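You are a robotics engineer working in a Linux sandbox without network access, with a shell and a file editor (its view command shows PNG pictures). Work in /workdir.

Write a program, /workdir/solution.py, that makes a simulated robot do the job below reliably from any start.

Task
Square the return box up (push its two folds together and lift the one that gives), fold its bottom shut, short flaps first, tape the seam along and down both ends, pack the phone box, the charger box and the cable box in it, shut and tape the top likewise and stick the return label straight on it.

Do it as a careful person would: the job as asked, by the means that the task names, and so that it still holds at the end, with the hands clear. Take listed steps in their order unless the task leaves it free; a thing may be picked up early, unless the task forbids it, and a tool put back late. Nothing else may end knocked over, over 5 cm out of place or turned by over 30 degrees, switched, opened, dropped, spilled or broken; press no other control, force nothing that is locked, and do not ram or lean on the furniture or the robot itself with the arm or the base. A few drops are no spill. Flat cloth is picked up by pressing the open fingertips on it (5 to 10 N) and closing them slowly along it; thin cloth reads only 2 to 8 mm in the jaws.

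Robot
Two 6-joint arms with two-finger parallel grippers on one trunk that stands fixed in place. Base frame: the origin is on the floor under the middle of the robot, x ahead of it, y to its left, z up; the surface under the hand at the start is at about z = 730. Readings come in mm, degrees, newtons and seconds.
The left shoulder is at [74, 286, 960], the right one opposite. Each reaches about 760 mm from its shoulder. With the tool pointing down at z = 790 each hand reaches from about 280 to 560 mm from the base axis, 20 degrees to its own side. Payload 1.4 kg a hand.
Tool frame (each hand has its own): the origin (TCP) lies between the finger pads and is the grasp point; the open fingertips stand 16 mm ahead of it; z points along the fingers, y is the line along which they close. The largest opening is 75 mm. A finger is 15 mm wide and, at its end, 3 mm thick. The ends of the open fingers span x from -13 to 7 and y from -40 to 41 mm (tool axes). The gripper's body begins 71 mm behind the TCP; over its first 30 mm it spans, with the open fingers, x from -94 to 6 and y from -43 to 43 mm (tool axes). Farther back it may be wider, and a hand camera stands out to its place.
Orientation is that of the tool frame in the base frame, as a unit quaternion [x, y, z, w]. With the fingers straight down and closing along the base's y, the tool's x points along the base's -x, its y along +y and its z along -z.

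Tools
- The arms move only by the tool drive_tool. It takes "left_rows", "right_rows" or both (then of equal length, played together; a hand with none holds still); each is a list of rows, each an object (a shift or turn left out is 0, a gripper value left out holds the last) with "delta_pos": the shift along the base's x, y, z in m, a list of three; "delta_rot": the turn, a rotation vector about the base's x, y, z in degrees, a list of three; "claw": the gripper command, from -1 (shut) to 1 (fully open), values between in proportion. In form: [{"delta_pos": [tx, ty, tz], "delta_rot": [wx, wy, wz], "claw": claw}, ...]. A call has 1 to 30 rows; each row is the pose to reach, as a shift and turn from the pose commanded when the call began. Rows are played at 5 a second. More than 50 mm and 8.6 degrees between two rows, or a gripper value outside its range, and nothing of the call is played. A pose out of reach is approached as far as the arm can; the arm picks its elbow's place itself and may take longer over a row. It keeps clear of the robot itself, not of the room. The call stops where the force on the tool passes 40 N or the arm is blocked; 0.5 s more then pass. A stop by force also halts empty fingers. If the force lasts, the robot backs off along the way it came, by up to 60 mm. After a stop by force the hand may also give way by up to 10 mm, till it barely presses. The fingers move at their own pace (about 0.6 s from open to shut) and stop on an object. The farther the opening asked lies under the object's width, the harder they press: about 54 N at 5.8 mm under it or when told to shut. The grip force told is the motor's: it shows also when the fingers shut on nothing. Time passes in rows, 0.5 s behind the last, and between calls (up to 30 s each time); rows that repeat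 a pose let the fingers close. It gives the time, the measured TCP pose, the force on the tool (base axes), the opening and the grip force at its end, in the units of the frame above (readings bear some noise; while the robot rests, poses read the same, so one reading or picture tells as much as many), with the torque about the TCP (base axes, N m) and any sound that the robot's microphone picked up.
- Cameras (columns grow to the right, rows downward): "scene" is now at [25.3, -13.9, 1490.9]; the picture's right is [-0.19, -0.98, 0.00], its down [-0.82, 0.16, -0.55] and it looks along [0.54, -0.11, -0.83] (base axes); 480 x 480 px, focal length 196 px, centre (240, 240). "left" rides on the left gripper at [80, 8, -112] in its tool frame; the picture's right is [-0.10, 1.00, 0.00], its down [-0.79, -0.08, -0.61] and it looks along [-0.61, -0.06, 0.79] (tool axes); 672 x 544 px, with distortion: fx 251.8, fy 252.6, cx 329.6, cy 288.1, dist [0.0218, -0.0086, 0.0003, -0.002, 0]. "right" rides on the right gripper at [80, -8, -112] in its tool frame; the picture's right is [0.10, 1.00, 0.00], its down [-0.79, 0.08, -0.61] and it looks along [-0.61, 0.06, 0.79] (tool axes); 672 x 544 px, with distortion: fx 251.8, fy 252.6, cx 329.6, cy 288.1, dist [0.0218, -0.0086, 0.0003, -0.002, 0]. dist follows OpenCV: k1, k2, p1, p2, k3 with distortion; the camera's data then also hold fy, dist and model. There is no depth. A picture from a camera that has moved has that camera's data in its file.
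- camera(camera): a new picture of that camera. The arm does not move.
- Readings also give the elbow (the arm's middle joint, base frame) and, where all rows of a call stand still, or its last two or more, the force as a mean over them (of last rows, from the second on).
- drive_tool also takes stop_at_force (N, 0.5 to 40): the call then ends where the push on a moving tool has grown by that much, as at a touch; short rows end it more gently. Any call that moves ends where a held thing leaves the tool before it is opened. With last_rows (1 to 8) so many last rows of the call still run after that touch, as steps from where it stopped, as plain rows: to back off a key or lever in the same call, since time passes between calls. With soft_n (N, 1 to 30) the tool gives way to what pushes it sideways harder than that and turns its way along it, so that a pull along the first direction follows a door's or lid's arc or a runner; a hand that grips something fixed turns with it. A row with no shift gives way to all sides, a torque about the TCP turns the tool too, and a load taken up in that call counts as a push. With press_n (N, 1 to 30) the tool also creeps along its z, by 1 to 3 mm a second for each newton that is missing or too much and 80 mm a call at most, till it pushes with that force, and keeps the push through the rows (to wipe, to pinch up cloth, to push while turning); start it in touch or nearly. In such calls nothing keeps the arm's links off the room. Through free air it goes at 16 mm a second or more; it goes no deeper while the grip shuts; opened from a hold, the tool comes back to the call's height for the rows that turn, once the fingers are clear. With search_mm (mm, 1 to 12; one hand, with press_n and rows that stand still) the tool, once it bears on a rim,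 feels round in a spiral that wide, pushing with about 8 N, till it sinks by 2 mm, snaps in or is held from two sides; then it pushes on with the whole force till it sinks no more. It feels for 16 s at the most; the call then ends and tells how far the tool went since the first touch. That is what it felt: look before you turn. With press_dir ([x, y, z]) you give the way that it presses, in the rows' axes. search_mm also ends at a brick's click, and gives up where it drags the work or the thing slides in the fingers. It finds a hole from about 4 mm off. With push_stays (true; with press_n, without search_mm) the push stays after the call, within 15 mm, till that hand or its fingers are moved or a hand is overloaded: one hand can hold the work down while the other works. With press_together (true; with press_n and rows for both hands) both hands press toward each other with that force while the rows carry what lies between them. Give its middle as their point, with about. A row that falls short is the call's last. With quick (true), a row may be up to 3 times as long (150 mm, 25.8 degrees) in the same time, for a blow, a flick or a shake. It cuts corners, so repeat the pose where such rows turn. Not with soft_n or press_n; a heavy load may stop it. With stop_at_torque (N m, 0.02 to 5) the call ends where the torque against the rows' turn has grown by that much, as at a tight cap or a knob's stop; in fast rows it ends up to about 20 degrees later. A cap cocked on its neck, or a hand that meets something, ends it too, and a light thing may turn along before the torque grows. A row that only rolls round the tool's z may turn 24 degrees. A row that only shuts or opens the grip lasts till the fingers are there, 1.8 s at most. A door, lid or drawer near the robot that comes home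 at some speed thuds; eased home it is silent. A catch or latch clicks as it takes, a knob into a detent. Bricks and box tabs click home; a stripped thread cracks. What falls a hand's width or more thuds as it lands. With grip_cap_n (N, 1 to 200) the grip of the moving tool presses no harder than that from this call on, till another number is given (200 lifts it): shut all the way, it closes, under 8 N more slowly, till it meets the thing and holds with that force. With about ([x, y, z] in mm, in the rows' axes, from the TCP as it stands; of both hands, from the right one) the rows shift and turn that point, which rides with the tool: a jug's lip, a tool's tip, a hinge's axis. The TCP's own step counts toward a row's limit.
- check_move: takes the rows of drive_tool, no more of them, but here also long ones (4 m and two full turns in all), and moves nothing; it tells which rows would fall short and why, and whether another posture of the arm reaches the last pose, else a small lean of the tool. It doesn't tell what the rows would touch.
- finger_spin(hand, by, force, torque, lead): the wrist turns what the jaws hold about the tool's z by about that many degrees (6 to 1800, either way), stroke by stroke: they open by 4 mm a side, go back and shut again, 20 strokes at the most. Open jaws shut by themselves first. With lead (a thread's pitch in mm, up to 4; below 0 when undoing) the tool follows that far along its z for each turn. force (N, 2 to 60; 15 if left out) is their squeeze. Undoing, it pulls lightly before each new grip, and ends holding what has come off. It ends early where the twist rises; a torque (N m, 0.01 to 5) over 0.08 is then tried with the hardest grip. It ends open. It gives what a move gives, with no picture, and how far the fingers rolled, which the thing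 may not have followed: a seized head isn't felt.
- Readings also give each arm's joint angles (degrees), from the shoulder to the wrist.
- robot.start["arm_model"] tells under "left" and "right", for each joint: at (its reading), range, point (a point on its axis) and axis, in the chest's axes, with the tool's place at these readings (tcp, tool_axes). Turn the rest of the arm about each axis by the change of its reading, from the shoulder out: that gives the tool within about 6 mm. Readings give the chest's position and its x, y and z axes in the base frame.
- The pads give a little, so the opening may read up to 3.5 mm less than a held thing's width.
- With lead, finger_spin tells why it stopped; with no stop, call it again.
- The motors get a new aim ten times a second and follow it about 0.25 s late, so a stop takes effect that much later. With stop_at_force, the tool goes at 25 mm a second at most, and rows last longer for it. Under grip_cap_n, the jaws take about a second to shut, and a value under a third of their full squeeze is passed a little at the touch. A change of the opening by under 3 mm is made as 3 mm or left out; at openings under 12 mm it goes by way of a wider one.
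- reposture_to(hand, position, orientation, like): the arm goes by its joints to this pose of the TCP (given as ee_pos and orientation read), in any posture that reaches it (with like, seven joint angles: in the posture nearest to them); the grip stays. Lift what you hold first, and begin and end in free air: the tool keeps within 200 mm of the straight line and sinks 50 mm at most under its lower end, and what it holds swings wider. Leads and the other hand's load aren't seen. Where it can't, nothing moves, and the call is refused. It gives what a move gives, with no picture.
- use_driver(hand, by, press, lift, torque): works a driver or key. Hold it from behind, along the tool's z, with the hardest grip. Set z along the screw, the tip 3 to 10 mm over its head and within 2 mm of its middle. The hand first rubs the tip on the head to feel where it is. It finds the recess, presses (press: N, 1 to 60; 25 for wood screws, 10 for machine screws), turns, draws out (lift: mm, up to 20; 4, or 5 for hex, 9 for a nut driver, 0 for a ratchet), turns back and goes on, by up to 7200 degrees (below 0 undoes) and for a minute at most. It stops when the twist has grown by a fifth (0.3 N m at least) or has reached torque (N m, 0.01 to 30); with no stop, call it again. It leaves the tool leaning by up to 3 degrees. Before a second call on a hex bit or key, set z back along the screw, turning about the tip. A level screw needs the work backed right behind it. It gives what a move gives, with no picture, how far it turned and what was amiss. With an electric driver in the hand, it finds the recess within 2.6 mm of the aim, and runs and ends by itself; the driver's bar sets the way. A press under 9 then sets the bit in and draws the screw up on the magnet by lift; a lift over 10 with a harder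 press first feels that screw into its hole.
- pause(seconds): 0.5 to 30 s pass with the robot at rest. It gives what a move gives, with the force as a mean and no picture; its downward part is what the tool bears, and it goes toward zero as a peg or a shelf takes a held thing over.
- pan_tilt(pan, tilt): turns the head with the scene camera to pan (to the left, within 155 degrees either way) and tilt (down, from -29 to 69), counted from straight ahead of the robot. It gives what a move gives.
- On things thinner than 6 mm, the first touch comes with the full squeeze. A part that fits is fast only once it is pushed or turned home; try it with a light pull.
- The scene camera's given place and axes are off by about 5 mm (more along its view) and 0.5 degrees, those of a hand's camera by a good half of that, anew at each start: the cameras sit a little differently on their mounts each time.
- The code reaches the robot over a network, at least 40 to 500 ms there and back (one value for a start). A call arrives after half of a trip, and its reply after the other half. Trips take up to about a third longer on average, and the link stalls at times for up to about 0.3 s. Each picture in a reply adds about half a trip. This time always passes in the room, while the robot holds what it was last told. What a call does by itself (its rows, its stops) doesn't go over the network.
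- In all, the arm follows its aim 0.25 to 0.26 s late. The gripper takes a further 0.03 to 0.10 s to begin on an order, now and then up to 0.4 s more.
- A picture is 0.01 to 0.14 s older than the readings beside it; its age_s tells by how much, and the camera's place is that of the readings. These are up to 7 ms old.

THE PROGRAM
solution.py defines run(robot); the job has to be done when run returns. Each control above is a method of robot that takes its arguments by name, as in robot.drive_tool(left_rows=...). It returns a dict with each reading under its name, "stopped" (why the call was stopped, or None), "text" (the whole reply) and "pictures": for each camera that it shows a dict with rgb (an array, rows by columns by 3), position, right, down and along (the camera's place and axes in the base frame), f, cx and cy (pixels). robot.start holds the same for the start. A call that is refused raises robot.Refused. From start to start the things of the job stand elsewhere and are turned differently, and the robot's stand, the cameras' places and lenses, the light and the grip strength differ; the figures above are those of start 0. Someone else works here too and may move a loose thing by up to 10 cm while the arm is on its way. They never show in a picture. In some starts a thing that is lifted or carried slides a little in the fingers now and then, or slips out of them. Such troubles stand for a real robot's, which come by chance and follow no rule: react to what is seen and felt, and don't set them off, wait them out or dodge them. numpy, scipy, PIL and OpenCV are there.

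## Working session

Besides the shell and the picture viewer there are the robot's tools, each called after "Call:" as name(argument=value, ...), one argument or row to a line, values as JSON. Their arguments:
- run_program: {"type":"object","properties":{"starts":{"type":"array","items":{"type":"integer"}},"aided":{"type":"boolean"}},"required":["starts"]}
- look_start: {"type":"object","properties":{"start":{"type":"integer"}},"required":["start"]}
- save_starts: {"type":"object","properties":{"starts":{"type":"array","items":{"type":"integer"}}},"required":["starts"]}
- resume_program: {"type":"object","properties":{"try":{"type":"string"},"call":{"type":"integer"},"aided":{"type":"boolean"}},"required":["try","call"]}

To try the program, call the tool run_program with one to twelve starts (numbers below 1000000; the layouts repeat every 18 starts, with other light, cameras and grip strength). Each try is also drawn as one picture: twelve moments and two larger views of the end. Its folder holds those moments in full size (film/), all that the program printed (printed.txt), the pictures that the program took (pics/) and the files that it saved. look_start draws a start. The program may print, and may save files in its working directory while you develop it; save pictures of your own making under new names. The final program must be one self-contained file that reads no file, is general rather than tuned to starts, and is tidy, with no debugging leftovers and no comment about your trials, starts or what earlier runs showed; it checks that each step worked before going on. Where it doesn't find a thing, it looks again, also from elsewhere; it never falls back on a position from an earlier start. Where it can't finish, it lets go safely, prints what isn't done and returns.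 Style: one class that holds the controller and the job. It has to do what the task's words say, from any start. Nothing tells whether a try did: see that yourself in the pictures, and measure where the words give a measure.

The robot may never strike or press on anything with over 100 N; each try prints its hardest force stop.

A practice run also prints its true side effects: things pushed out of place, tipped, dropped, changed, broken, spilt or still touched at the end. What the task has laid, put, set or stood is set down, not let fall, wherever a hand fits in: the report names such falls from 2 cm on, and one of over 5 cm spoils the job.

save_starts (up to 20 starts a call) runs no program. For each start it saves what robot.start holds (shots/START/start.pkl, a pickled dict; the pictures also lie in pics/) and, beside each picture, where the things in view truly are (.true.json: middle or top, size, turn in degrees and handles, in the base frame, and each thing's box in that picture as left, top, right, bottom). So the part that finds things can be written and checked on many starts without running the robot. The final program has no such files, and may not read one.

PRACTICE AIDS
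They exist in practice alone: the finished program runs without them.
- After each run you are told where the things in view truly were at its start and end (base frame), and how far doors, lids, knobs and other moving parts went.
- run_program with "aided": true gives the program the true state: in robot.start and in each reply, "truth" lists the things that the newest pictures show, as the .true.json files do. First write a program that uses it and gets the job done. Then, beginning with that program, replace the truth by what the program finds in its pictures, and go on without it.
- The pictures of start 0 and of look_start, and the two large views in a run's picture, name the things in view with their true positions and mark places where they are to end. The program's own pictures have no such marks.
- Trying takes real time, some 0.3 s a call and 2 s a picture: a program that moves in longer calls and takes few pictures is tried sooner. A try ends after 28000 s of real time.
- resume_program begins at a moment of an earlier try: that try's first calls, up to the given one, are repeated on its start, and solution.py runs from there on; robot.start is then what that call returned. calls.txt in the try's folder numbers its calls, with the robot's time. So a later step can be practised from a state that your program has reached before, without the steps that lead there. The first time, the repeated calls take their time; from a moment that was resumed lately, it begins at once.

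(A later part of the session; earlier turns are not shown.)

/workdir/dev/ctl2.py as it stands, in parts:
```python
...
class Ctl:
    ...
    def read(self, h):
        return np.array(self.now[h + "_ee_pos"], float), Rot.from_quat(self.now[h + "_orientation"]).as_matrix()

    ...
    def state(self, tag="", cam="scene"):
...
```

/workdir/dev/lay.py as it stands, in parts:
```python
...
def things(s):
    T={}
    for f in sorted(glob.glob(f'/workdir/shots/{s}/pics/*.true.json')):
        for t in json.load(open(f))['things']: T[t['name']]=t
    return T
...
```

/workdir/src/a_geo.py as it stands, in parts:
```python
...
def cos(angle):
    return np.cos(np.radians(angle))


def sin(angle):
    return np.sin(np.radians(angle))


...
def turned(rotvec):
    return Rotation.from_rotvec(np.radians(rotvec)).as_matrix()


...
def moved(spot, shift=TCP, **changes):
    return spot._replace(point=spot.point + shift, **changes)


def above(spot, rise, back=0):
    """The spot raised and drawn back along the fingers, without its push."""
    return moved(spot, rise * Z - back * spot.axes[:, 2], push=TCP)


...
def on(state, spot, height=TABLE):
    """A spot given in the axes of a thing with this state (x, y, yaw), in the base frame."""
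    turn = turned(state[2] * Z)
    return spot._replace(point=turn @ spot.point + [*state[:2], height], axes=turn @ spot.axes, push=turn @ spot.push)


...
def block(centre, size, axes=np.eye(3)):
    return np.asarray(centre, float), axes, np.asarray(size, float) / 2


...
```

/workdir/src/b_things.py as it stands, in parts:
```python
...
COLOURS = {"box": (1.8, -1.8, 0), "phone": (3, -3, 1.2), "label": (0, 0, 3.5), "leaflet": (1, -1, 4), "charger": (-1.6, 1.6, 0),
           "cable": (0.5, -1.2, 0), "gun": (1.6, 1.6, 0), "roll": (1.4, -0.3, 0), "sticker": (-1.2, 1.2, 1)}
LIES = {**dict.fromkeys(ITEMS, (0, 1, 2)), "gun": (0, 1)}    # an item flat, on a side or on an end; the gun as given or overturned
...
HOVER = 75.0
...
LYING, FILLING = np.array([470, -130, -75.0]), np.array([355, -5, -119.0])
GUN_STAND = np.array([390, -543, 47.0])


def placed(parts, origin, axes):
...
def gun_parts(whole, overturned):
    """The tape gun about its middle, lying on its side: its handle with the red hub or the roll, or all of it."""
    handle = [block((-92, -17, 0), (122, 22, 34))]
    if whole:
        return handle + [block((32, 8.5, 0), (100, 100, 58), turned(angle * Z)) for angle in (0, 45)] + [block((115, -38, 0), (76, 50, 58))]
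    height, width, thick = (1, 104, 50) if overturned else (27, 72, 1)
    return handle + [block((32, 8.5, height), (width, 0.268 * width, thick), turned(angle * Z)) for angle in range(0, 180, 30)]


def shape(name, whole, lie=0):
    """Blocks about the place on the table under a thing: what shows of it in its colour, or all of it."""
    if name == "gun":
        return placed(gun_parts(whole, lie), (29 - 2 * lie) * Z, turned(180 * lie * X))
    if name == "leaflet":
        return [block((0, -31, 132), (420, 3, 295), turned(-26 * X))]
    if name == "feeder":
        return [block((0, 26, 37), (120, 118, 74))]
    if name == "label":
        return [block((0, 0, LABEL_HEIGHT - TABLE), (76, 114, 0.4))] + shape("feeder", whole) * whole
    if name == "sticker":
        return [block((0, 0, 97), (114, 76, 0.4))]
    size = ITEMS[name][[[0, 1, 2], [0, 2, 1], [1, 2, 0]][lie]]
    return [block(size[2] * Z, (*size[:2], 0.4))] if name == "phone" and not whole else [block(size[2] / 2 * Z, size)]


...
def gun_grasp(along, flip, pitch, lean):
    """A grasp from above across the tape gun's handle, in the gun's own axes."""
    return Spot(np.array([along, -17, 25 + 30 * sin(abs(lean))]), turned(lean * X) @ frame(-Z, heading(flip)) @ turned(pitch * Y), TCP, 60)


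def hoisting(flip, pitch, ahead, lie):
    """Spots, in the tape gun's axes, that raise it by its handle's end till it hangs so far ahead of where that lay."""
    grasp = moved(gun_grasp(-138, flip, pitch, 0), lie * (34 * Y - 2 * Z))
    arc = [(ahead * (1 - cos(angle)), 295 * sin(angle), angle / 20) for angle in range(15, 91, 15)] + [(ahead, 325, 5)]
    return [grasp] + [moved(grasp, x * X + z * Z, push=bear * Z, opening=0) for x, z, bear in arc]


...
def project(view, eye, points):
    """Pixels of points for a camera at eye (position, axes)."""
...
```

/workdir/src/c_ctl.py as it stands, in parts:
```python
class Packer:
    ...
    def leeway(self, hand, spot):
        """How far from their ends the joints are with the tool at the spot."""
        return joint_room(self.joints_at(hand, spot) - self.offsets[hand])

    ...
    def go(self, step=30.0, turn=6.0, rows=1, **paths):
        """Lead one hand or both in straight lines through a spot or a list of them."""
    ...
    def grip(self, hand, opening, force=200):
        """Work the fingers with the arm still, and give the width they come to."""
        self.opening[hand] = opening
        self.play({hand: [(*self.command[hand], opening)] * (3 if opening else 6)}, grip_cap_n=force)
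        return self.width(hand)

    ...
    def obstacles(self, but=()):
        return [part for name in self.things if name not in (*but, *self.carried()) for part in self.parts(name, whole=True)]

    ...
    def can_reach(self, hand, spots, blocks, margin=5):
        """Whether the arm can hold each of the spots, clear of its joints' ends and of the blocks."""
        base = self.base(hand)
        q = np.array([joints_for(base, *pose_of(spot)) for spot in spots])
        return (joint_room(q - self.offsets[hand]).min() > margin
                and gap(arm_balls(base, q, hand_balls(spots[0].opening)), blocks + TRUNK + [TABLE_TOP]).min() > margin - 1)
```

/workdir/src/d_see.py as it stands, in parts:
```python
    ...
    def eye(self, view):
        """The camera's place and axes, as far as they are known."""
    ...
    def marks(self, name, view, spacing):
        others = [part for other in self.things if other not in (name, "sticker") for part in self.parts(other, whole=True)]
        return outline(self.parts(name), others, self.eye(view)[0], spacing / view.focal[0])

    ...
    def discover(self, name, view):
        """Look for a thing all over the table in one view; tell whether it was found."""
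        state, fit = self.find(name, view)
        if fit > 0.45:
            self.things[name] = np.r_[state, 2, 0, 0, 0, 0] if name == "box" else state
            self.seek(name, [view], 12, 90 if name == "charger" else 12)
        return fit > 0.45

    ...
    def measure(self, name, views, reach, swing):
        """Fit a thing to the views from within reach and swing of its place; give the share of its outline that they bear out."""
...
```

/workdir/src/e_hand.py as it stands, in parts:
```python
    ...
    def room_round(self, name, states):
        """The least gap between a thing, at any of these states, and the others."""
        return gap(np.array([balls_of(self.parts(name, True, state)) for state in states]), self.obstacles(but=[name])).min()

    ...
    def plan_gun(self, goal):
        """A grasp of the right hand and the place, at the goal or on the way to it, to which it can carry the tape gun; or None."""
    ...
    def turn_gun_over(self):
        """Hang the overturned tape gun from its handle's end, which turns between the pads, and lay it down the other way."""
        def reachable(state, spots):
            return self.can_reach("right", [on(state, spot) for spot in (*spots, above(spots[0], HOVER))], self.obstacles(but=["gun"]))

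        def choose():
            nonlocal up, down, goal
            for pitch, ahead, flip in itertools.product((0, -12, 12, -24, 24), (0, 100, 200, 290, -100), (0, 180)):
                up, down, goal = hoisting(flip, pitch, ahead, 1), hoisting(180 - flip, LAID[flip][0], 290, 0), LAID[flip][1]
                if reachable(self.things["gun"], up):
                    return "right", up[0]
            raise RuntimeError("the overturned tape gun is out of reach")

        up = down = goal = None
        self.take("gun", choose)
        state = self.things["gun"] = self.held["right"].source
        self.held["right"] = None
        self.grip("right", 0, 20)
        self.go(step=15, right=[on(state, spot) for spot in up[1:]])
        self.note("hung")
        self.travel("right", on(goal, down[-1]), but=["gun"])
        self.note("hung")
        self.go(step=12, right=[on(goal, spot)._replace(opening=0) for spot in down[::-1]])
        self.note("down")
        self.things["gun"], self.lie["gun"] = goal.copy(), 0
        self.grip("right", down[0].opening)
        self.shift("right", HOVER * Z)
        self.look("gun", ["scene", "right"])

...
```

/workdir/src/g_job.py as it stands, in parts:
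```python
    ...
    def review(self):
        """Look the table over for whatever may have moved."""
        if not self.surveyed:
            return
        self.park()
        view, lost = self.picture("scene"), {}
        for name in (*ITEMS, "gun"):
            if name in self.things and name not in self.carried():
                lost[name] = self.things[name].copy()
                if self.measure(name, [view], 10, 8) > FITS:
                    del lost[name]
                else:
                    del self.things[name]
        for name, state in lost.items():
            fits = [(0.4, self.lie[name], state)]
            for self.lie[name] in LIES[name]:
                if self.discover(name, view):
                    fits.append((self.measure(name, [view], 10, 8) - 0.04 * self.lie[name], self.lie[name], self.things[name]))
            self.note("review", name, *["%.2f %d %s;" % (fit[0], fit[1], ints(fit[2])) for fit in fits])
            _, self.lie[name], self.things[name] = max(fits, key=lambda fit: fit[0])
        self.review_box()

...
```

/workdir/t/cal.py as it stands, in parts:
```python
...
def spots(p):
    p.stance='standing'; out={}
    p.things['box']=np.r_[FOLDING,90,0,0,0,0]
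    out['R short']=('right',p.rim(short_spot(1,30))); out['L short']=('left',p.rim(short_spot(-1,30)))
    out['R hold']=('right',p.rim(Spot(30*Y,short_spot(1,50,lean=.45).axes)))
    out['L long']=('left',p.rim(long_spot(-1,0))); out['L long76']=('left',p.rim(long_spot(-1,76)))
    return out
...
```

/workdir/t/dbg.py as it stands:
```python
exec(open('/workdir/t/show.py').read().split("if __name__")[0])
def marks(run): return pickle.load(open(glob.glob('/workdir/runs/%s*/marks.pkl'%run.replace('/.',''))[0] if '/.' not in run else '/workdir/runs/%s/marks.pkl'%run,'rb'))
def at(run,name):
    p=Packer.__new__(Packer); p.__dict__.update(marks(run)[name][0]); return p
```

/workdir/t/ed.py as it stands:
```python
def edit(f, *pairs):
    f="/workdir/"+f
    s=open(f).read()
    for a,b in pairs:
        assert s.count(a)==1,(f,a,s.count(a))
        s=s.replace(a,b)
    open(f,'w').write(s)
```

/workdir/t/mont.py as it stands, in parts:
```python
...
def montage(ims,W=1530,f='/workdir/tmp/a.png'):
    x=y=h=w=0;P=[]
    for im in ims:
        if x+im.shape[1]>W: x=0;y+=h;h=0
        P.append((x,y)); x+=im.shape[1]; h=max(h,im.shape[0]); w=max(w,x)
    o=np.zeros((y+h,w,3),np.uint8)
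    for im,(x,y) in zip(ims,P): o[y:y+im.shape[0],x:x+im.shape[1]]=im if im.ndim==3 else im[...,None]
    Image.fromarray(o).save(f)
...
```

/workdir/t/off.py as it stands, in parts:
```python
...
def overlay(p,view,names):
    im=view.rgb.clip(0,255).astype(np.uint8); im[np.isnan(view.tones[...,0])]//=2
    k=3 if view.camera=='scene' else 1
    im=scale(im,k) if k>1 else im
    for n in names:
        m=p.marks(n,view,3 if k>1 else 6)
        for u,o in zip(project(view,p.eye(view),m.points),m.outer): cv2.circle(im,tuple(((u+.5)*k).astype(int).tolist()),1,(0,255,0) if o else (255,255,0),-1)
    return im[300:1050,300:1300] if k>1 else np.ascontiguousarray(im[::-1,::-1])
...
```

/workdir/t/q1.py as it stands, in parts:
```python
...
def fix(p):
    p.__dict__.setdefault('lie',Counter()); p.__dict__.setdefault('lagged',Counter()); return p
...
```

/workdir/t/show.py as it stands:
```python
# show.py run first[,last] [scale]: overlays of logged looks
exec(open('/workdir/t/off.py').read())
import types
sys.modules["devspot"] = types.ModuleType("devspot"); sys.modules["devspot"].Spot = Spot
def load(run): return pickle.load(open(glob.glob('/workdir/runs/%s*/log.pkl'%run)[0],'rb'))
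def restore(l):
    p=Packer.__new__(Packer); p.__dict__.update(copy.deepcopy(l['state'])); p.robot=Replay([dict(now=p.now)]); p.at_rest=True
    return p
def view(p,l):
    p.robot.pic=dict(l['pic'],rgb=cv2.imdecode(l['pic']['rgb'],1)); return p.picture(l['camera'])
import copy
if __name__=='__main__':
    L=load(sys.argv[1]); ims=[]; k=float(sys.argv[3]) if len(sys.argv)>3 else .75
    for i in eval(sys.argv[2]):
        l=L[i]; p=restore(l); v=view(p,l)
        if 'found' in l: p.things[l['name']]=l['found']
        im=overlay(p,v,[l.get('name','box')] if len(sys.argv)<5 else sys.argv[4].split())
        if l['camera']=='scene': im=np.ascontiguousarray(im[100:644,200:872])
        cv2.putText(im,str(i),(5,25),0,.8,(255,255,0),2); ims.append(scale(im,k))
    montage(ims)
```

```bash
cd /workdir; ls runs/113_start120/ runs/113_start120/film; grep -n "gun\|!" runs/113_start120/full.txt | tail -20; tail -30 runs/113_start120/printed.txt | cut -c1-250
```

```text
runs/113_start120/:
calls.txt
film
film.png
full.txt
log.pkl
marks.pkl
pics
printed.txt
solution.py

runs/113_start120/film:
00_0s.png
01_49s.png
02_107s.png
03_163s.png
04_250s.png
05_357s.png
06_478s.png
07_587s.png
08_647s.png
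09_692s.png
10_752s.png
11_796s.png
19:125 look#31 gun  546 -625 9 | err -1 -5 0 | exp 1 8 2 | 1.00 104
20:136 look#32 gun  391 -540 47 | err 0 0 -1 | exp -1 -3 0 | 0.94 99
57:265 look#56 gun  389 -542 47 | err -1 -2 0 | exp 2 2 -1 | 0.89 140
58:271   ! 271 drive_tool [('stopped', 'stopped in row 19 (right hand): the held thing left the tool; the commanded pose is now the measured one')]
61:291 look#61 gun FAIL 577 -462 105 | err -27 -62 -1 | exp 0 0 0 | 0.27 55
64:312 look#67 gun FAIL 577 -462 105 | err -27 -62 -1 | exp 0 0 0 | 0.32 56
67:333 look#73 gun FAIL 577 -462 105 | err -27 -62 -1 | exp 0 0 0 | 0.27 56
70:353 look#79 gun FAIL 577 -462 105 | err -27 -62 -1 | exp 0 0 0 | 0.29 58
@ survey0 0 gauge [-0.9  0.   0.3] share 0.90
@ square_up0 53 @ stand_up0 177 @ crease0 195 @ seal0 264   ! 271 drive_tool [('stopped', 'stopped in row 19 (right hand): the held thing left the tool; the commanded pose is now the measured one')]
TROUBLE 273 RuntimeError('stopped in row 19 (right hand): the held thing left the tool; the commanded pose is now the measured one') ['tape:1479', 'travel:664', 'go:546', 'play:575']
   review 0.91 s 90 84 86 39 43; 0.88 s 90 85 83 39 43; l[-2 1 0] w51.5 r[1 -1 2] w22.1
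@ seal1 289 look#61 gun FAIL 577 -462 105 | err -27 -62 -1 | exp 0 0 0 | 0.27 55
TROUBLE 294 RuntimeError('the gun is not where it should be') ['move_gun:1212', 'stroke:1069', 'look:1899', 'look:988']
   review 0.91 s 90 85 83 39 43; 0.88 s 90 85 86 39 43; l[-2 1 1] w73.6 r[1 -1 3] w22.1
@ seal2 310 look#67 gun FAIL 577 -462 105 | err -27 -62 -1 | exp 0 0 0 | 0.32 56
TROUBLE 315 RuntimeError('the gun is not where it should be') ['move_gun:1212', 'stroke:1069', 'look:1899', 'look:988']
   review 0.91 s 90 85 83 39 43; 0.88 s 90 85 83 39 43; l[-1 1 0] w73.6 r[1 1 3] w22.1
@ seal3 331 look#73 gun FAIL 577 -462 105 | err -27 -62 -1 | exp 0 0 0 | 0.27 56
TROUBLE 336 RuntimeError('the gun is not where it should be') ['move_gun:1212', 'stroke:1069', 'look:1899', 'look:988']
   review 0.91 s 90 84 85 39 43; 0.88 s 90 84 86 39 43; l[-1 1 0] w73.6 r[0 0 2] w22.1
@ seal4 351 look#79 gun FAIL 577 -462 105 | err -27 -62 -1 | exp 0 0 0 | 0.29 58
TROUBLE 356 RuntimeError('the gun is not where it should be') ['move_gun:1212', 'stroke:1069', 'look:1899', 'look:988']
ERR 356 KeyboardInterrupt() [('script', 1950), ('work', 1734), ('attempt', 1929)]
end 356 t795 cpu 59 pics 81 14:14:42 14:33:48
```

```bash
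cd /workdir/t; cat > q3.py <<'EOF'
exec(open('/workdir/t/q1.py').read().split('if 1:')[0])
L=load('113_start120'); ims=[]
for i in (57,61,62,60):
    p=fix(restore(L[i])); v=view(p,L[i]); p.lie['gun']=1; p.things['gun']=np.array([604,-400,106.])
    print(i,L[i]['camera'],L[i].get('truth'))
    im=overlay(p,v,['gun']); px=project(v,p.eye(v),np.array([604,-400,760.])).astype(int); r=60 if v.camera=='scene' else 180
    x0,y0=np.clip(px-r,0,np.array(im.shape[1::-1])-2*r)
    ims.append(cv2.resize(im[y0:y0+2*r,x0:x0+2*r],(600,600),interpolation=cv2.INTER_CUBIC))
montage(ims)
EOF
python3 q3.py; sed -n 1,60p show.py | grep -n "def " 
```

```text
57 scene None
61 scene [ 604.13 -399.98  106.29]
62 right [ 604.13 -399.98  106.29]
60 right None
5:def load(run): return pickle.load(open(glob.glob('/workdir/runs/%s*/log.pkl'%run)[0],'rb'))
6:def restore(l):
9:def view(p,l):
```

View /workdir/tmp/a.png

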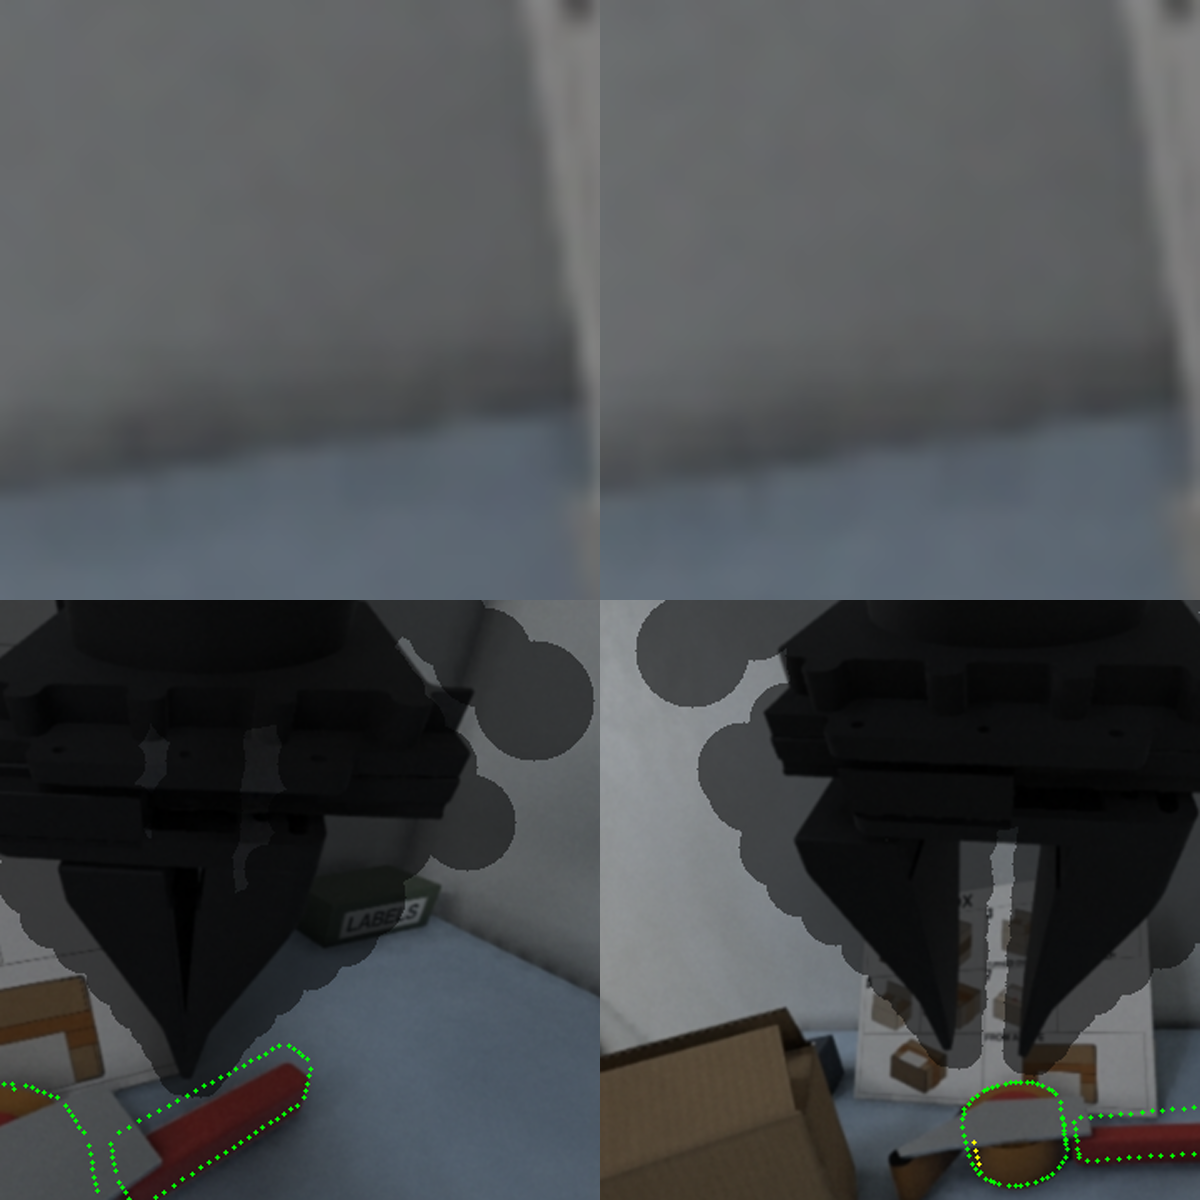

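```bash
cd /workdir/t; sed -n 9,40p show.py; cat > q3.py <<'EOF'
exec(open('/workdir/t/q1.py').read().split('if 1:')[0])
L=load('113_start120'); ims=[]
for i in (57,61,62,60):
    p=fix(restore(L[i])); v=view(p,L[i]); p.lie['gun']=1; p.things['gun']=np.array([604,-400,106.])
    im=overlay(p,v,['gun']); k=im.shape[0]/v.rgb.shape[0]; px=(k*project(v,p.eye(v),np.array([604,-420,760.]))).astype(int); r=int(k*(50 if v.camera=='scene' else 180))
    x0,y0=np.clip(px-r,0,np.array(im.shape[1::-1])-2*r)
    ims.append(cv2.resize(im[y0:y0+2*r,x0:x0+2*r],(500,500),interpolation=cv2.INTER_CUBIC))
montage(ims)
EOF
python3 q3.py
```

```text
def view(p,l):
    p.robot.pic=dict(l['pic'],rgb=cv2.imdecode(l['pic']['rgb'],1)); return p.picture(l['camera'])
import copy
if __name__=='__main__':
    L=load(sys.argv[1]); ims=[]; k=float(sys.argv[3]) if len(sys.argv)>3 else .75
    for i in eval(sys.argv[2]):
        l=L[i]; p=restore(l); v=view(p,l)
        if 'found' in l: p.things[l['name']]=l['found']
        im=overlay(p,v,[l.get('name','box')] if len(sys.argv)<5 else sys.argv[4].split())
        if l['camera']=='scene': im=np.ascontiguousarray(im[100:644,200:872])
        cv2.putText(im,str(i),(5,25),0,.8,(255,255,0),2); ims.append(scale(im,k))
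    montage(ims)
```

View /workdir/tmp/a.png

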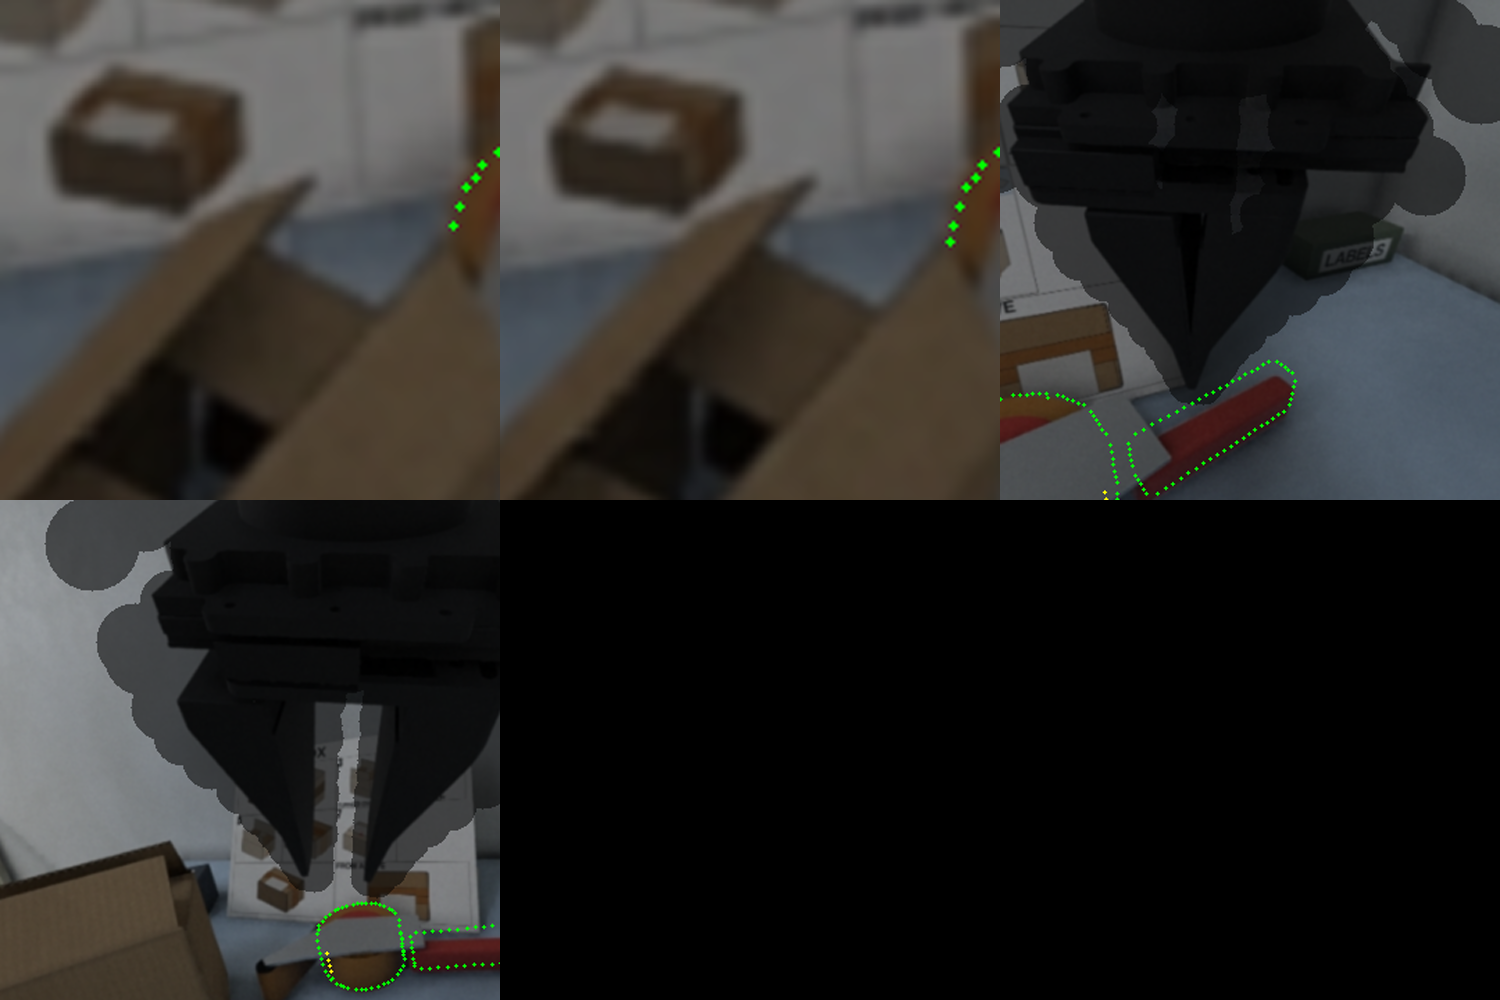

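```bash
cd /workdir; cat > t/e1.py <<'EOF'
from ed import edit
edit('src/b_things.py',
('''    """The tape gun about its middle, lying on its side: its handle with the red hub or the roll, or all of it."""
    handle = [block((-92, -17, 0), (122, 22, 34))]
    if whole:
        return handle + [block((32, 8.5, 0), (100, 100, 58), turned(angle * Z)) for angle in (0, 45)] + [block((115, -38, 0), (76, 50, 58))]
    height, width, thick = (1, 104, 50) if overturned else (27, 72, 1)
    return handle + [block((32, 8.5, height), (width, 0.268 * width, thick), turned(angle * Z)) for angle in range(0, 180, 30)]
''','''    """The tape gun about its middle, lying on its side: its handle with the red hub or with the roll and its plate, or all of it."""
    def disc(height, width, thick):
        return [block((32, 8.5, height), (width, 0.268 * width, thick), turned(angle * Z)) for angle in range(0, 180, 30)]

    handle = [block((-92, -17, 0), (122, 22, 34))]
    if whole:
        return handle + [block((32, 8.5, 0), (100, 100, 58), turned(angle * Z)) for angle in (0, 45)] + [block((115, -38, 0), (76, 50, 58))]
    plate = [block((12, -11, -26), (108, 64, 2)), block((92, -42, -26), (104, 20, 2), turned(-5 * Z)), block((96, -22, -26), (100, 32, 2), turned(-38 * Z))]
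    return handle + (disc(1, 106, 50) + plate if overturned else disc(27, 72, 1))
'''),
('"roll": (1.4, -0.3, 0)','"roll": (2.5, -1.5, 1.2)'),
('''    return [block(size[2] * Z, (*size[:2], 0.4))] if name == "phone" and not whole else [block(size[2] / 2 * Z, size)]''',
'''    return [block(size[2] * Z, (*size[:2], 0.4))] if name == "phone" and not whole and not lie else [block(size[2] / 2 * Z, size)]'''),
)
EOF
PYTHONPATH=t python3 t/e1.py; ./mk s1; cd t; python3 q1.py
```

```text
2027 solution.py
113_start118 [94] phone ['0:0.41', '0:0.33', '1:1.00'] 1 [323. 154. -16.] truth [322. 153. -16.] 0.3s
113_start113 [81] charger ['0:0.64', '0:0.64', '1:1.00'] 1 [441. 190. -82.] truth [440. 192.  98.] 0.2s
113_start113 [82] charger ['0:0.62', '0:0.69', '1:1.00'] 1 [442. 192. -82.] truth [440. 192.  98.] 0.2s
113_start113 [76] charger ['0:1.00'] 0 [466. 213.  90.] truth [462. 210.  90.] 0.0s
113_start117 [18] charger ['0:0.70', '0:1.00'] 0 [ 638.  316. -249.] truth [629. 314. -69.] 0.1s
113_start120 [61, 62] gun ['0:0.16', '0:0.29', '1:0.58', 'FAIL'] 0 [ 577. -462.  105.] truth [ 604. -400.  106.] 0.8s
113_start120 [62] gun ['0:0.13', '0:0.35', '1:0.60'] 1 [ 602. -397.  105.] truth [ 604. -400.  106.] 0.5s
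113_start118 90 phone [(0, np.float64(0.53), np.float64(0.45), [327.0, 179.0, -17.0]), (1, np.float64(0.77), np.float64(0.86), [324.0, 157.0, -16.0]), (2, np.float64(0.71), np.float64(0.42), [331.0, 153.0, -13.0])]
113_start113 77 charger [(0, np.float64(0.93), np.float64(0.73), [452.0, 194.0, -78.0]), (1, np.float64(0.85), np.float64(1.0), [442.0, 190.0, -79.0]), (2, np.float64(0.79), np.float64(0.53), [437.0, 192.0, -102.0])]
113_start120 57 gun [(0, np.float64(0.39)), (1, np.float64(0.31))]
113_start113 77 gun [(0, np.float64(0.81), np.float64(0.87), [395.0, -541.0, 47.0]), (1, np.float64(0.7), np.float64(0.58), [392.0, -543.0, 65.0])]
113_start113 77 cable [(0, np.float64(0.87), np.float64(1.0), [556.0, 221.0, -90.0]), (1, np.float64(0.8), np.float64(0.63), [550.0, 220.0, -108.0]), (2, np.float64(0.78), np.float64(0.57), [546.0, 202.0, -97.0])]
113_start120 57 phone [(0, np.float64(0.8), np.float64(1.0), [329.0, 208.0, -180.0]), (1, np.float64(0.77), np.float64(0.57), [336.0, 207.0, -186.0]), (2, np.float64(0.68), np.float64(0.45), [340.0, 200.0, -192.0])]
113_start120 57 charger [(0, np.float64(0.93), np.float64(1.0), [460.0, 210.0, -92.0]), (1, np.float64(0.83), np.float64(0.87), [453.0, 205.0, -88.0]), (2, np.float64(0.74), np.float64(0.71), [457.0, 214.0, -8.0])]
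```

View /workdir/tmp/a.png

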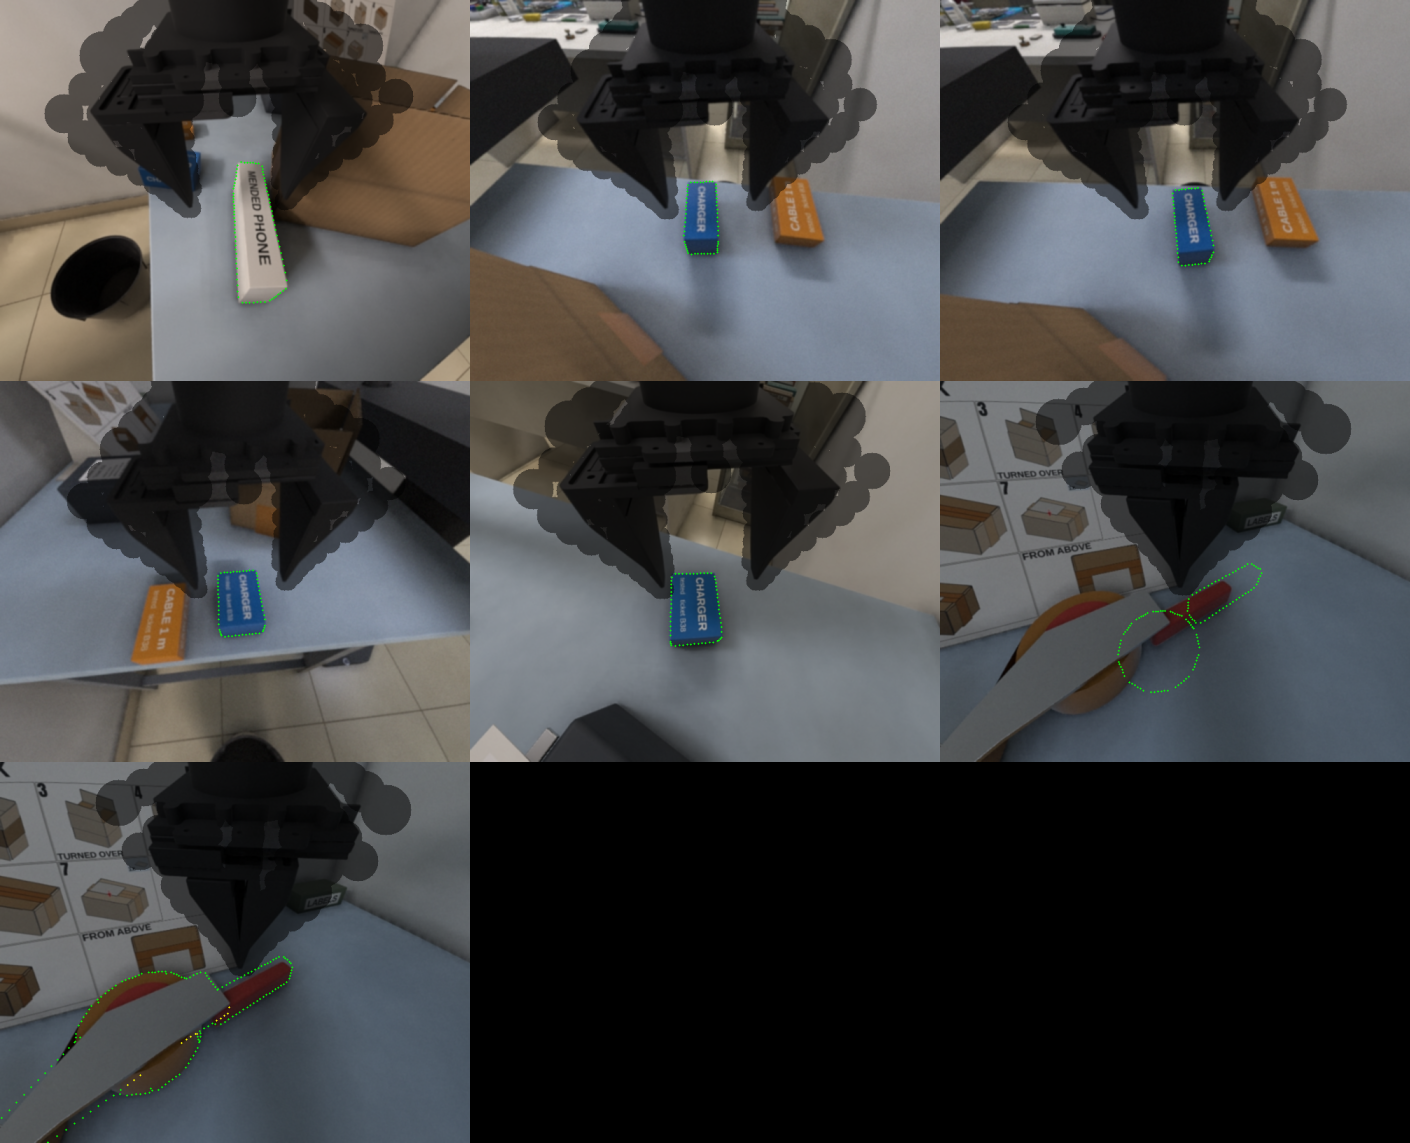

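```bash
cd /workdir/t; cat > q3.py <<'EOF'
exec(open('/workdir/t/q1.py').read().split('if 1:')[0])
L=load('113_start120'); ims=[]
for i in (61,62,60):
    p=fix(restore(L[i])); v=view(p,L[i]); p.lie['gun']=1; p.things['gun']=np.array([604,-400,106.]); print(p.measure('gun',[v],10,8),p.things['gun'])
    c=project(v,p.eye(v),np.array([604,-400,760.])); r=45 if v.camera=='scene' else 230 if i==62 else 130
    k=700/(2*r); M=np.array([[k,0,350-k*c[0]],[0,k,350-k*c[1]]]); im=cv2.warpAffine(np.clip(v.rgb*1.6,0,255).astype(np.uint8),M,(700,700),flags=cv2.INTER_CUBIC)
    m=p.marks('gun',v,3 if v.camera=='scene' else 6)
    for q in project(v,p.eye(v),m.points[m.outer]): cv2.circle(im,tuple((M@[*q,1]).astype(int).tolist()),2,(0,255,0),-1)
    ims.append(im)
montage(ims)
EOF
python3 q3.py
```

```text
0.8653846153846154 [ 606.06 -397.24  104.25]
0.589041095890411 [ 602.16 -397.36  105.28]
0.6126126126126126 [ 600.66 -400.4   103.02]
```

View /workdir/tmp/a.png

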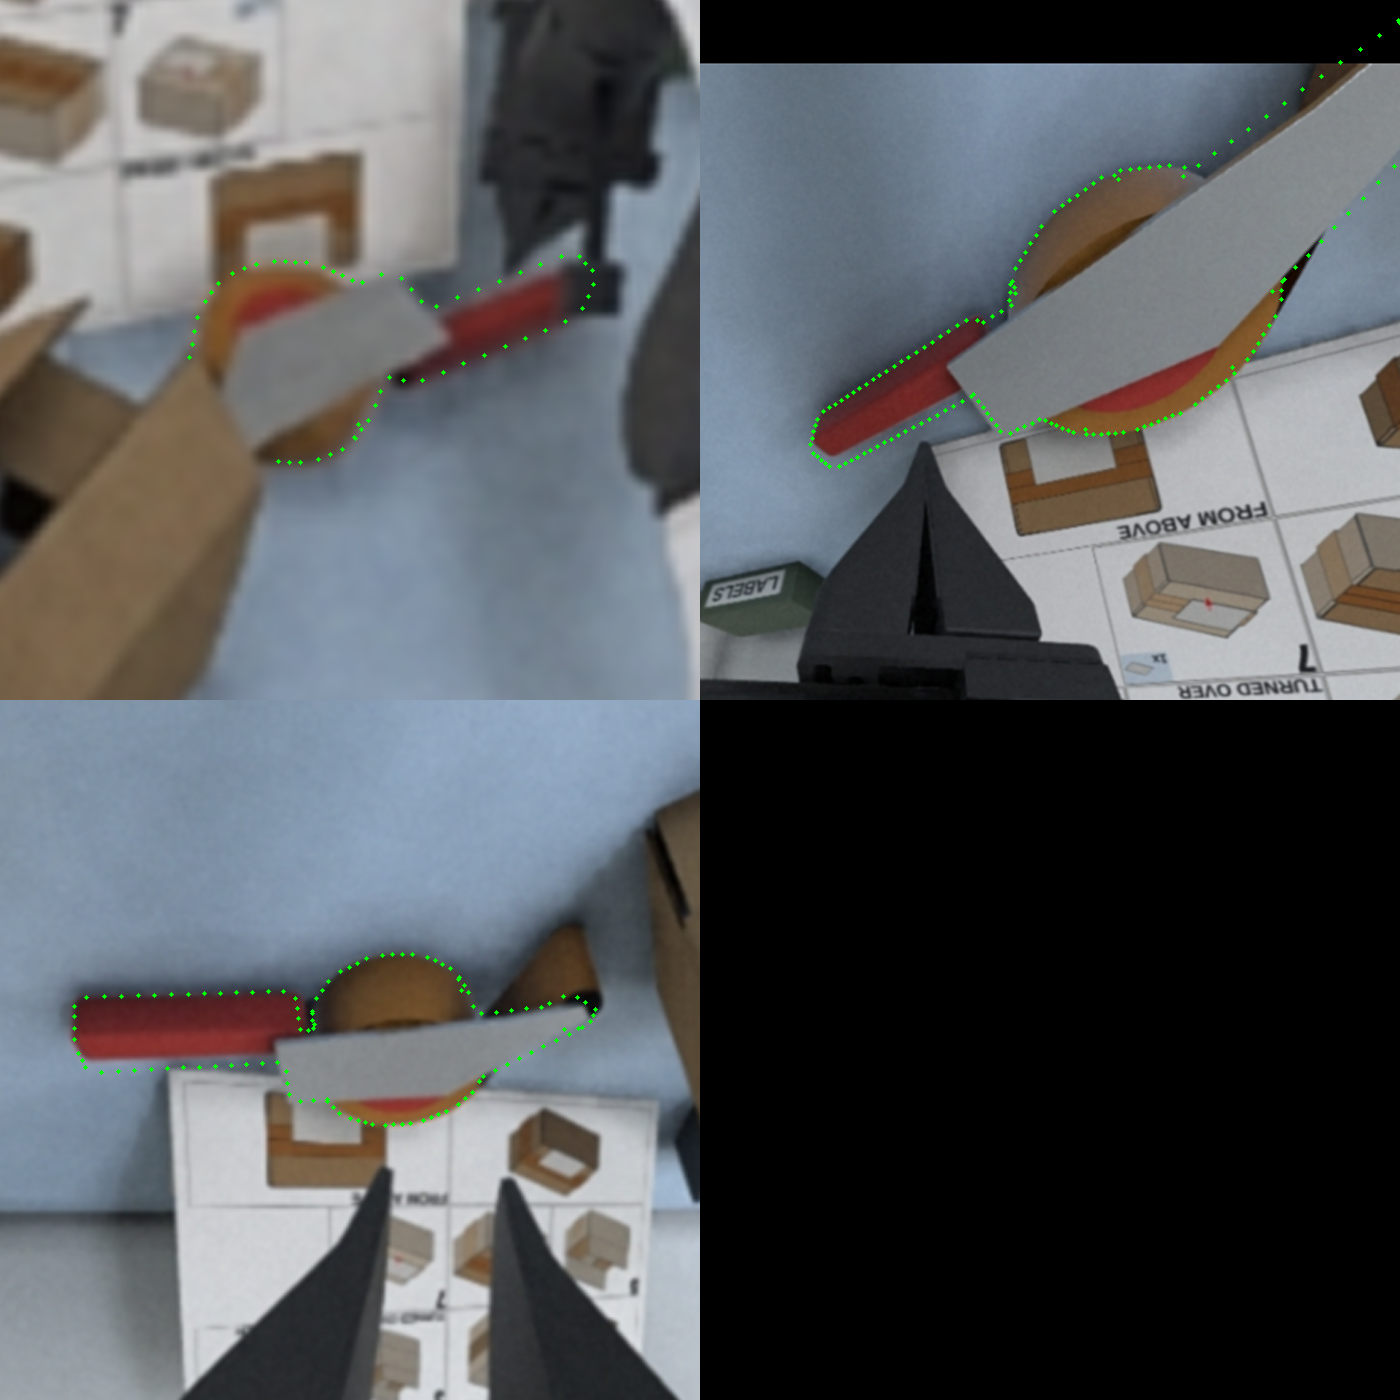

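```bash
cd /workdir; cat > t/e1.py <<'EOF'
from ed import edit
edit('src/b_things.py',
('''    handle = [block((-92, -17, 0), (122, 22, 34))]''','''    handle = [block((-92, -17, 5 * overturned), (122, 22, 34))]'''),
('''    plate = [block((12, -11, -26), (108, 64, 2)), block((92, -42, -26), (104, 20, 2), turned(-5 * Z)), block((96, -22, -26), (100, 32, 2), turned(-38 * Z))]
''','''    plate = [block(centre, size, turned(angle * Z)) for centre, size, angle in
             (((12, -10, -26), (108, 62, 2), -1), ((92, -41, -26), (104, 16, 2), -4), ((88, -20, -26), (88, 30, 2), -38))]
'''),
('''    grasp = moved(gun_grasp(-138, flip, pitch, 0), lie * (34 * Y - 2 * Z))
    arc = [(ahead * (1 - cos(angle)), 295 * sin(angle), angle / 20) for angle in range(15, 91, 15)] + [(ahead, 325, 5)]
''','''    grasp = moved(gun_grasp(-138, flip, pitch, 0), lie * (34 * Y - 4 * Z))
    arc = [(ahead * (1 - cos(angle)), 286 * sin(angle) - 25, 2.5) for angle in range(15, 91, 15)] + [(ahead, 300, 5)]
'''),
('''GUN_STAND = np.array([390, -543, 47.0])
''','''GUN_STAND = np.array([390, -543, 47.0])
LAID = {0: np.array([390, -530, 10.0]), 180: np.array([420, -560, 140.0])}    # a tape gun turned over, by the heading of the tool's x on it
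'''))
edit('src/e_hand.py',
('''hoisting(180 - flip, LAID[flip][0], 290, 0), LAID[flip][1]''','''hoisting(180 - flip, -45, 310, 0), LAID[flip]'''),
('(0, -12, 12, -24, 24), (0, 100, 200, 290, -100), (0, 180))','(0, -12, 12, -24, 24, -36, -48), (0, 100, 200, 290, -100), (0, 180))'),
('''        self.grip("right", 0, 20)
        self.go(step=15, right=[on(state''','''        self.grip("right", 0, 14)
        self.go(step=15, right=[on(state'''))
edit('src/g_job.py',
('''                if self.discover(name, view):
                    fits.append((self.measure(name, [view], 10, 8) - 0.04 * self.lie[name], self.lie[name], self.things[name]))
''','''                self.things[name] = state.copy()
                reach, swing = (10, 8) if self.discover(name, view) else (130, 90)
                fits.append((self.measure(name, [view], reach, swing) - 0.04 * self.lie[name], self.lie[name], self.things[name]))
'''))
EOF
PYTHONPATH=t python3 t/e1.py; ./mk s1; cd t; python3 q3.py; cat > q2.py <<'EOF'
exec(open('/workdir/t/dbg.py').read())
p=at('113_start120/.','seal1'); p.__dict__.setdefault('lie',Counter()); p.lie['gun']=1
def reachable(state, spots): return p.can_reach("right", [on(state, spot) for spot in (*spots, above(spots[0], HOVER))], p.obstacles(but=["gun"]))
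for flip in (0,180):
    down=hoisting(180-flip,-45,310,0); print(flip,[round(float(p.leeway('right',on(LAID[flip],s)))) for s in down],reachable(LAID[flip],down))
    p.things['gun']=LAID[flip].copy(); print(p.plan_gun(GUN_STAND)[1], p.room_round('gun',[LAID[flip]]))
for yaw in range(-180,180,20):
    out=''
    for d in ((0,0),(45,0),(-45,0),(0,45),(0,-45)):
        st=np.array([GUN_STAND[0]+d[0],GUN_STAND[1]+d[1],yaw*1.])
        out+=' %-16s'%str(next(((pitch,ahead,flip) for pitch, ahead, flip in itertools.product((0, -12, 12, -24, 24, -36, -48), (0, 100, 200, 290, -100), (0, 180)) if reachable(st,hoisting(flip,pitch,ahead,1))),None))
    print(yaw,out)
EOF
python3 q2.py
```

```text
2030 solution.py
0.875 [ 606.28 -397.76  105.85]
0.5490196078431373 [ 603.05 -397.26  105.74]
0.6090909090909091 [ 601.77 -400.27  104.69]
0 [42, 44, 46, 49, 51, 47, 38, 21] True
[ 390. -543.   47.] 142.40714396653064
180 [63, 70, 76, 72, 63, 54, 46, 43] TrueTraceback (most recent call last):
  File "/workdir/t/q2.py", line 6, in <module>
    p.things['gun']=LAID[flip].copy(); print(p.plan_gun(GUN_STAND)[1], p.room_round('gun',[LAID[flip]]))
                                             ~~~~~~~~~~~~~~~~~~~~~^^^
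TypeError: 'NoneType' object is not subscriptable
```

```bash
cd /workdir; sed -i 's/"roll": (2.5, -1.5, 1.2)/"roll": (3, -3, 0)/' src/b_things.py; ./mk s1; cd t; python3 q3.py; cat > q2.py <<'EOF'
exec(open('/workdir/t/dbg.py').read())
p=at('113_start120/.','seal1'); p.__dict__.setdefault('lie',Counter()); p.lie['gun']=0
def reachable(state, spots): return p.can_reach("right", [on(state, spot) for spot in (*spots, above(spots[0], HOVER))], p.obstacles(but=["gun"]))
for yaw in range(-180,180,15):
    p.things['gun']=np.r_[GUN_STAND[:2],yaw]; pl=p.plan_gun(GUN_STAND)
    out=''
    for d in ((0,0),(45,0),(-45,0),(0,45),(0,-45)):
        st=np.array([GUN_STAND[0]+d[0],GUN_STAND[1]+d[1],yaw*1.])
        for flip in (0,180):
            out+='%-10s'%','.join(map(str,next(((pitch,ahead) for pitch, ahead in itertools.product((0, -12, 12, -24, 24, -36, -48), (0, 100, 200, 290, -100)) if reachable(st,hoisting(flip,pitch,ahead,1))),'-')))
        out+='| '
    print('%4d'%yaw,out,pl and pl[1].round())
EOF
python3 q2.py
```

```text
2030 solution.py
0.8571428571428571 [ 606.22 -396.74  105.97]
0.5751633986928104 [ 602.72 -397.32  105.89]
0.6181818181818182 [ 601.56 -399.77  104.82]
-180 -36,100   -         | -36,100   -         | -36,0     -         | -12,200   -         | -36,100   -         |  [ 390. -543. -313.]
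-165 -36,100   -         | -36,100   -         | -36,0     -         | -36,0     -         | -36,100   -         |  [ 390. -543. -313.]
-150 -36,100   -         | -48,0     -         | -36,0     -         | -36,0     -         | -48,0     -         |  [ 390. -543. -313.]
-135 -48,0     -         | -         -         | -36,-100  -         | -36,0     -         | -         -         |  [ 390. -543. -313.]
-120 -48,-100  -         | -         -         | -36,-100  -36,290   | -48,-100  -         | -         -         |  [ 390. -543.   47.]
-105 -         -36,200   | -         -         | -         -         | -48,-100  -         | -         -48,100   |  [ 390. -543.   47.]
 -90 -         -         | -         -         | -         -36,0     | -         -         | -         -36,0     |  [ 390. -543.   47.]
 -75 -         -36,0     | -         -36,0     | -         -12,0     | -         -36,0     | -         -36,0     |  [ 390. -543.   47.]
 -60 -         -12,0     | -         -12,0     | -         -12,0     | -         -12,0     | -         -12,0     |  [ 390. -543.   47.]
 -45 -         -12,0     | -         -12,0     | -         -         | -         -12,0     | -         -12,0     |  [ 390. -543.   47.]
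 -30 -         -         | -         -12,0     | -         -         | -         -         | -         -         |  [ 390. -543.   47.]
 -15 -         -         | -         -12,0     | -         -         | -         -         | -         -12,0     |  [ 390. -543.   47.]
   0 -         -12,0     | -         -12,0     | -         -12,100   | -         -12,0     | -         -36,0     |  [ 390. -543.   47.]
  15 -         -36,0     | -         -36,0     | -         -36,100   | -         -36,0     | -         -36,100   |  [ 390. -543.   47.]
  30 -         -36,200   | -         -36,200   | -36,-100  -36,200   | -         -36,100   | -         -48,200   |  [ 390. -543.   47.]
  45 -36,-100  -         | -         -         | -36,-100  -         | -36,-100  -36,200   | -48,-100  -         |  [ 390. -543.   47.]
  60 -36,0     -         | -48,-100  -         | -36,0     -         | -36,0     -         | -48,0     -         |  [ 390. -543.   47.]
  75 -36,0     -         | -48,0     -         | -36,0     -         | -36,0     -         | -36,100   -         |  [ 390. -543.   47.]
  90 -36,0     -         | -36,100   -         | -36,0     -         | -36,0     -         | -36,100   -         |  [ 390. -543.   47.]
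 105 -12,290   -         | -36,100   -         | -12,200   -         | -36,0     -         | -36,100   -         |  [ 390. -543.   47.]
 120 -12,200   -         | -36,100   -         | -12,200   -         | -12,200   -         | -36,100   -         |  [ 390. -543.   47.]
 135 -36,0     -         | -36,100   -         | -12,200   -         | -12,200   -         | -36,100   -         |  [ 390. -543.   47.]
 150 -36,100   -         | -36,100   -         | -12,200   -         | -12,200   -         | -36,100   -         |  [ 390. -543.   47.]
 165 -36,100   -         | -36,100   -         | -12,200   -         | -12,200   -         | -36,100   -         |  [ 390. -543.   47.]
```

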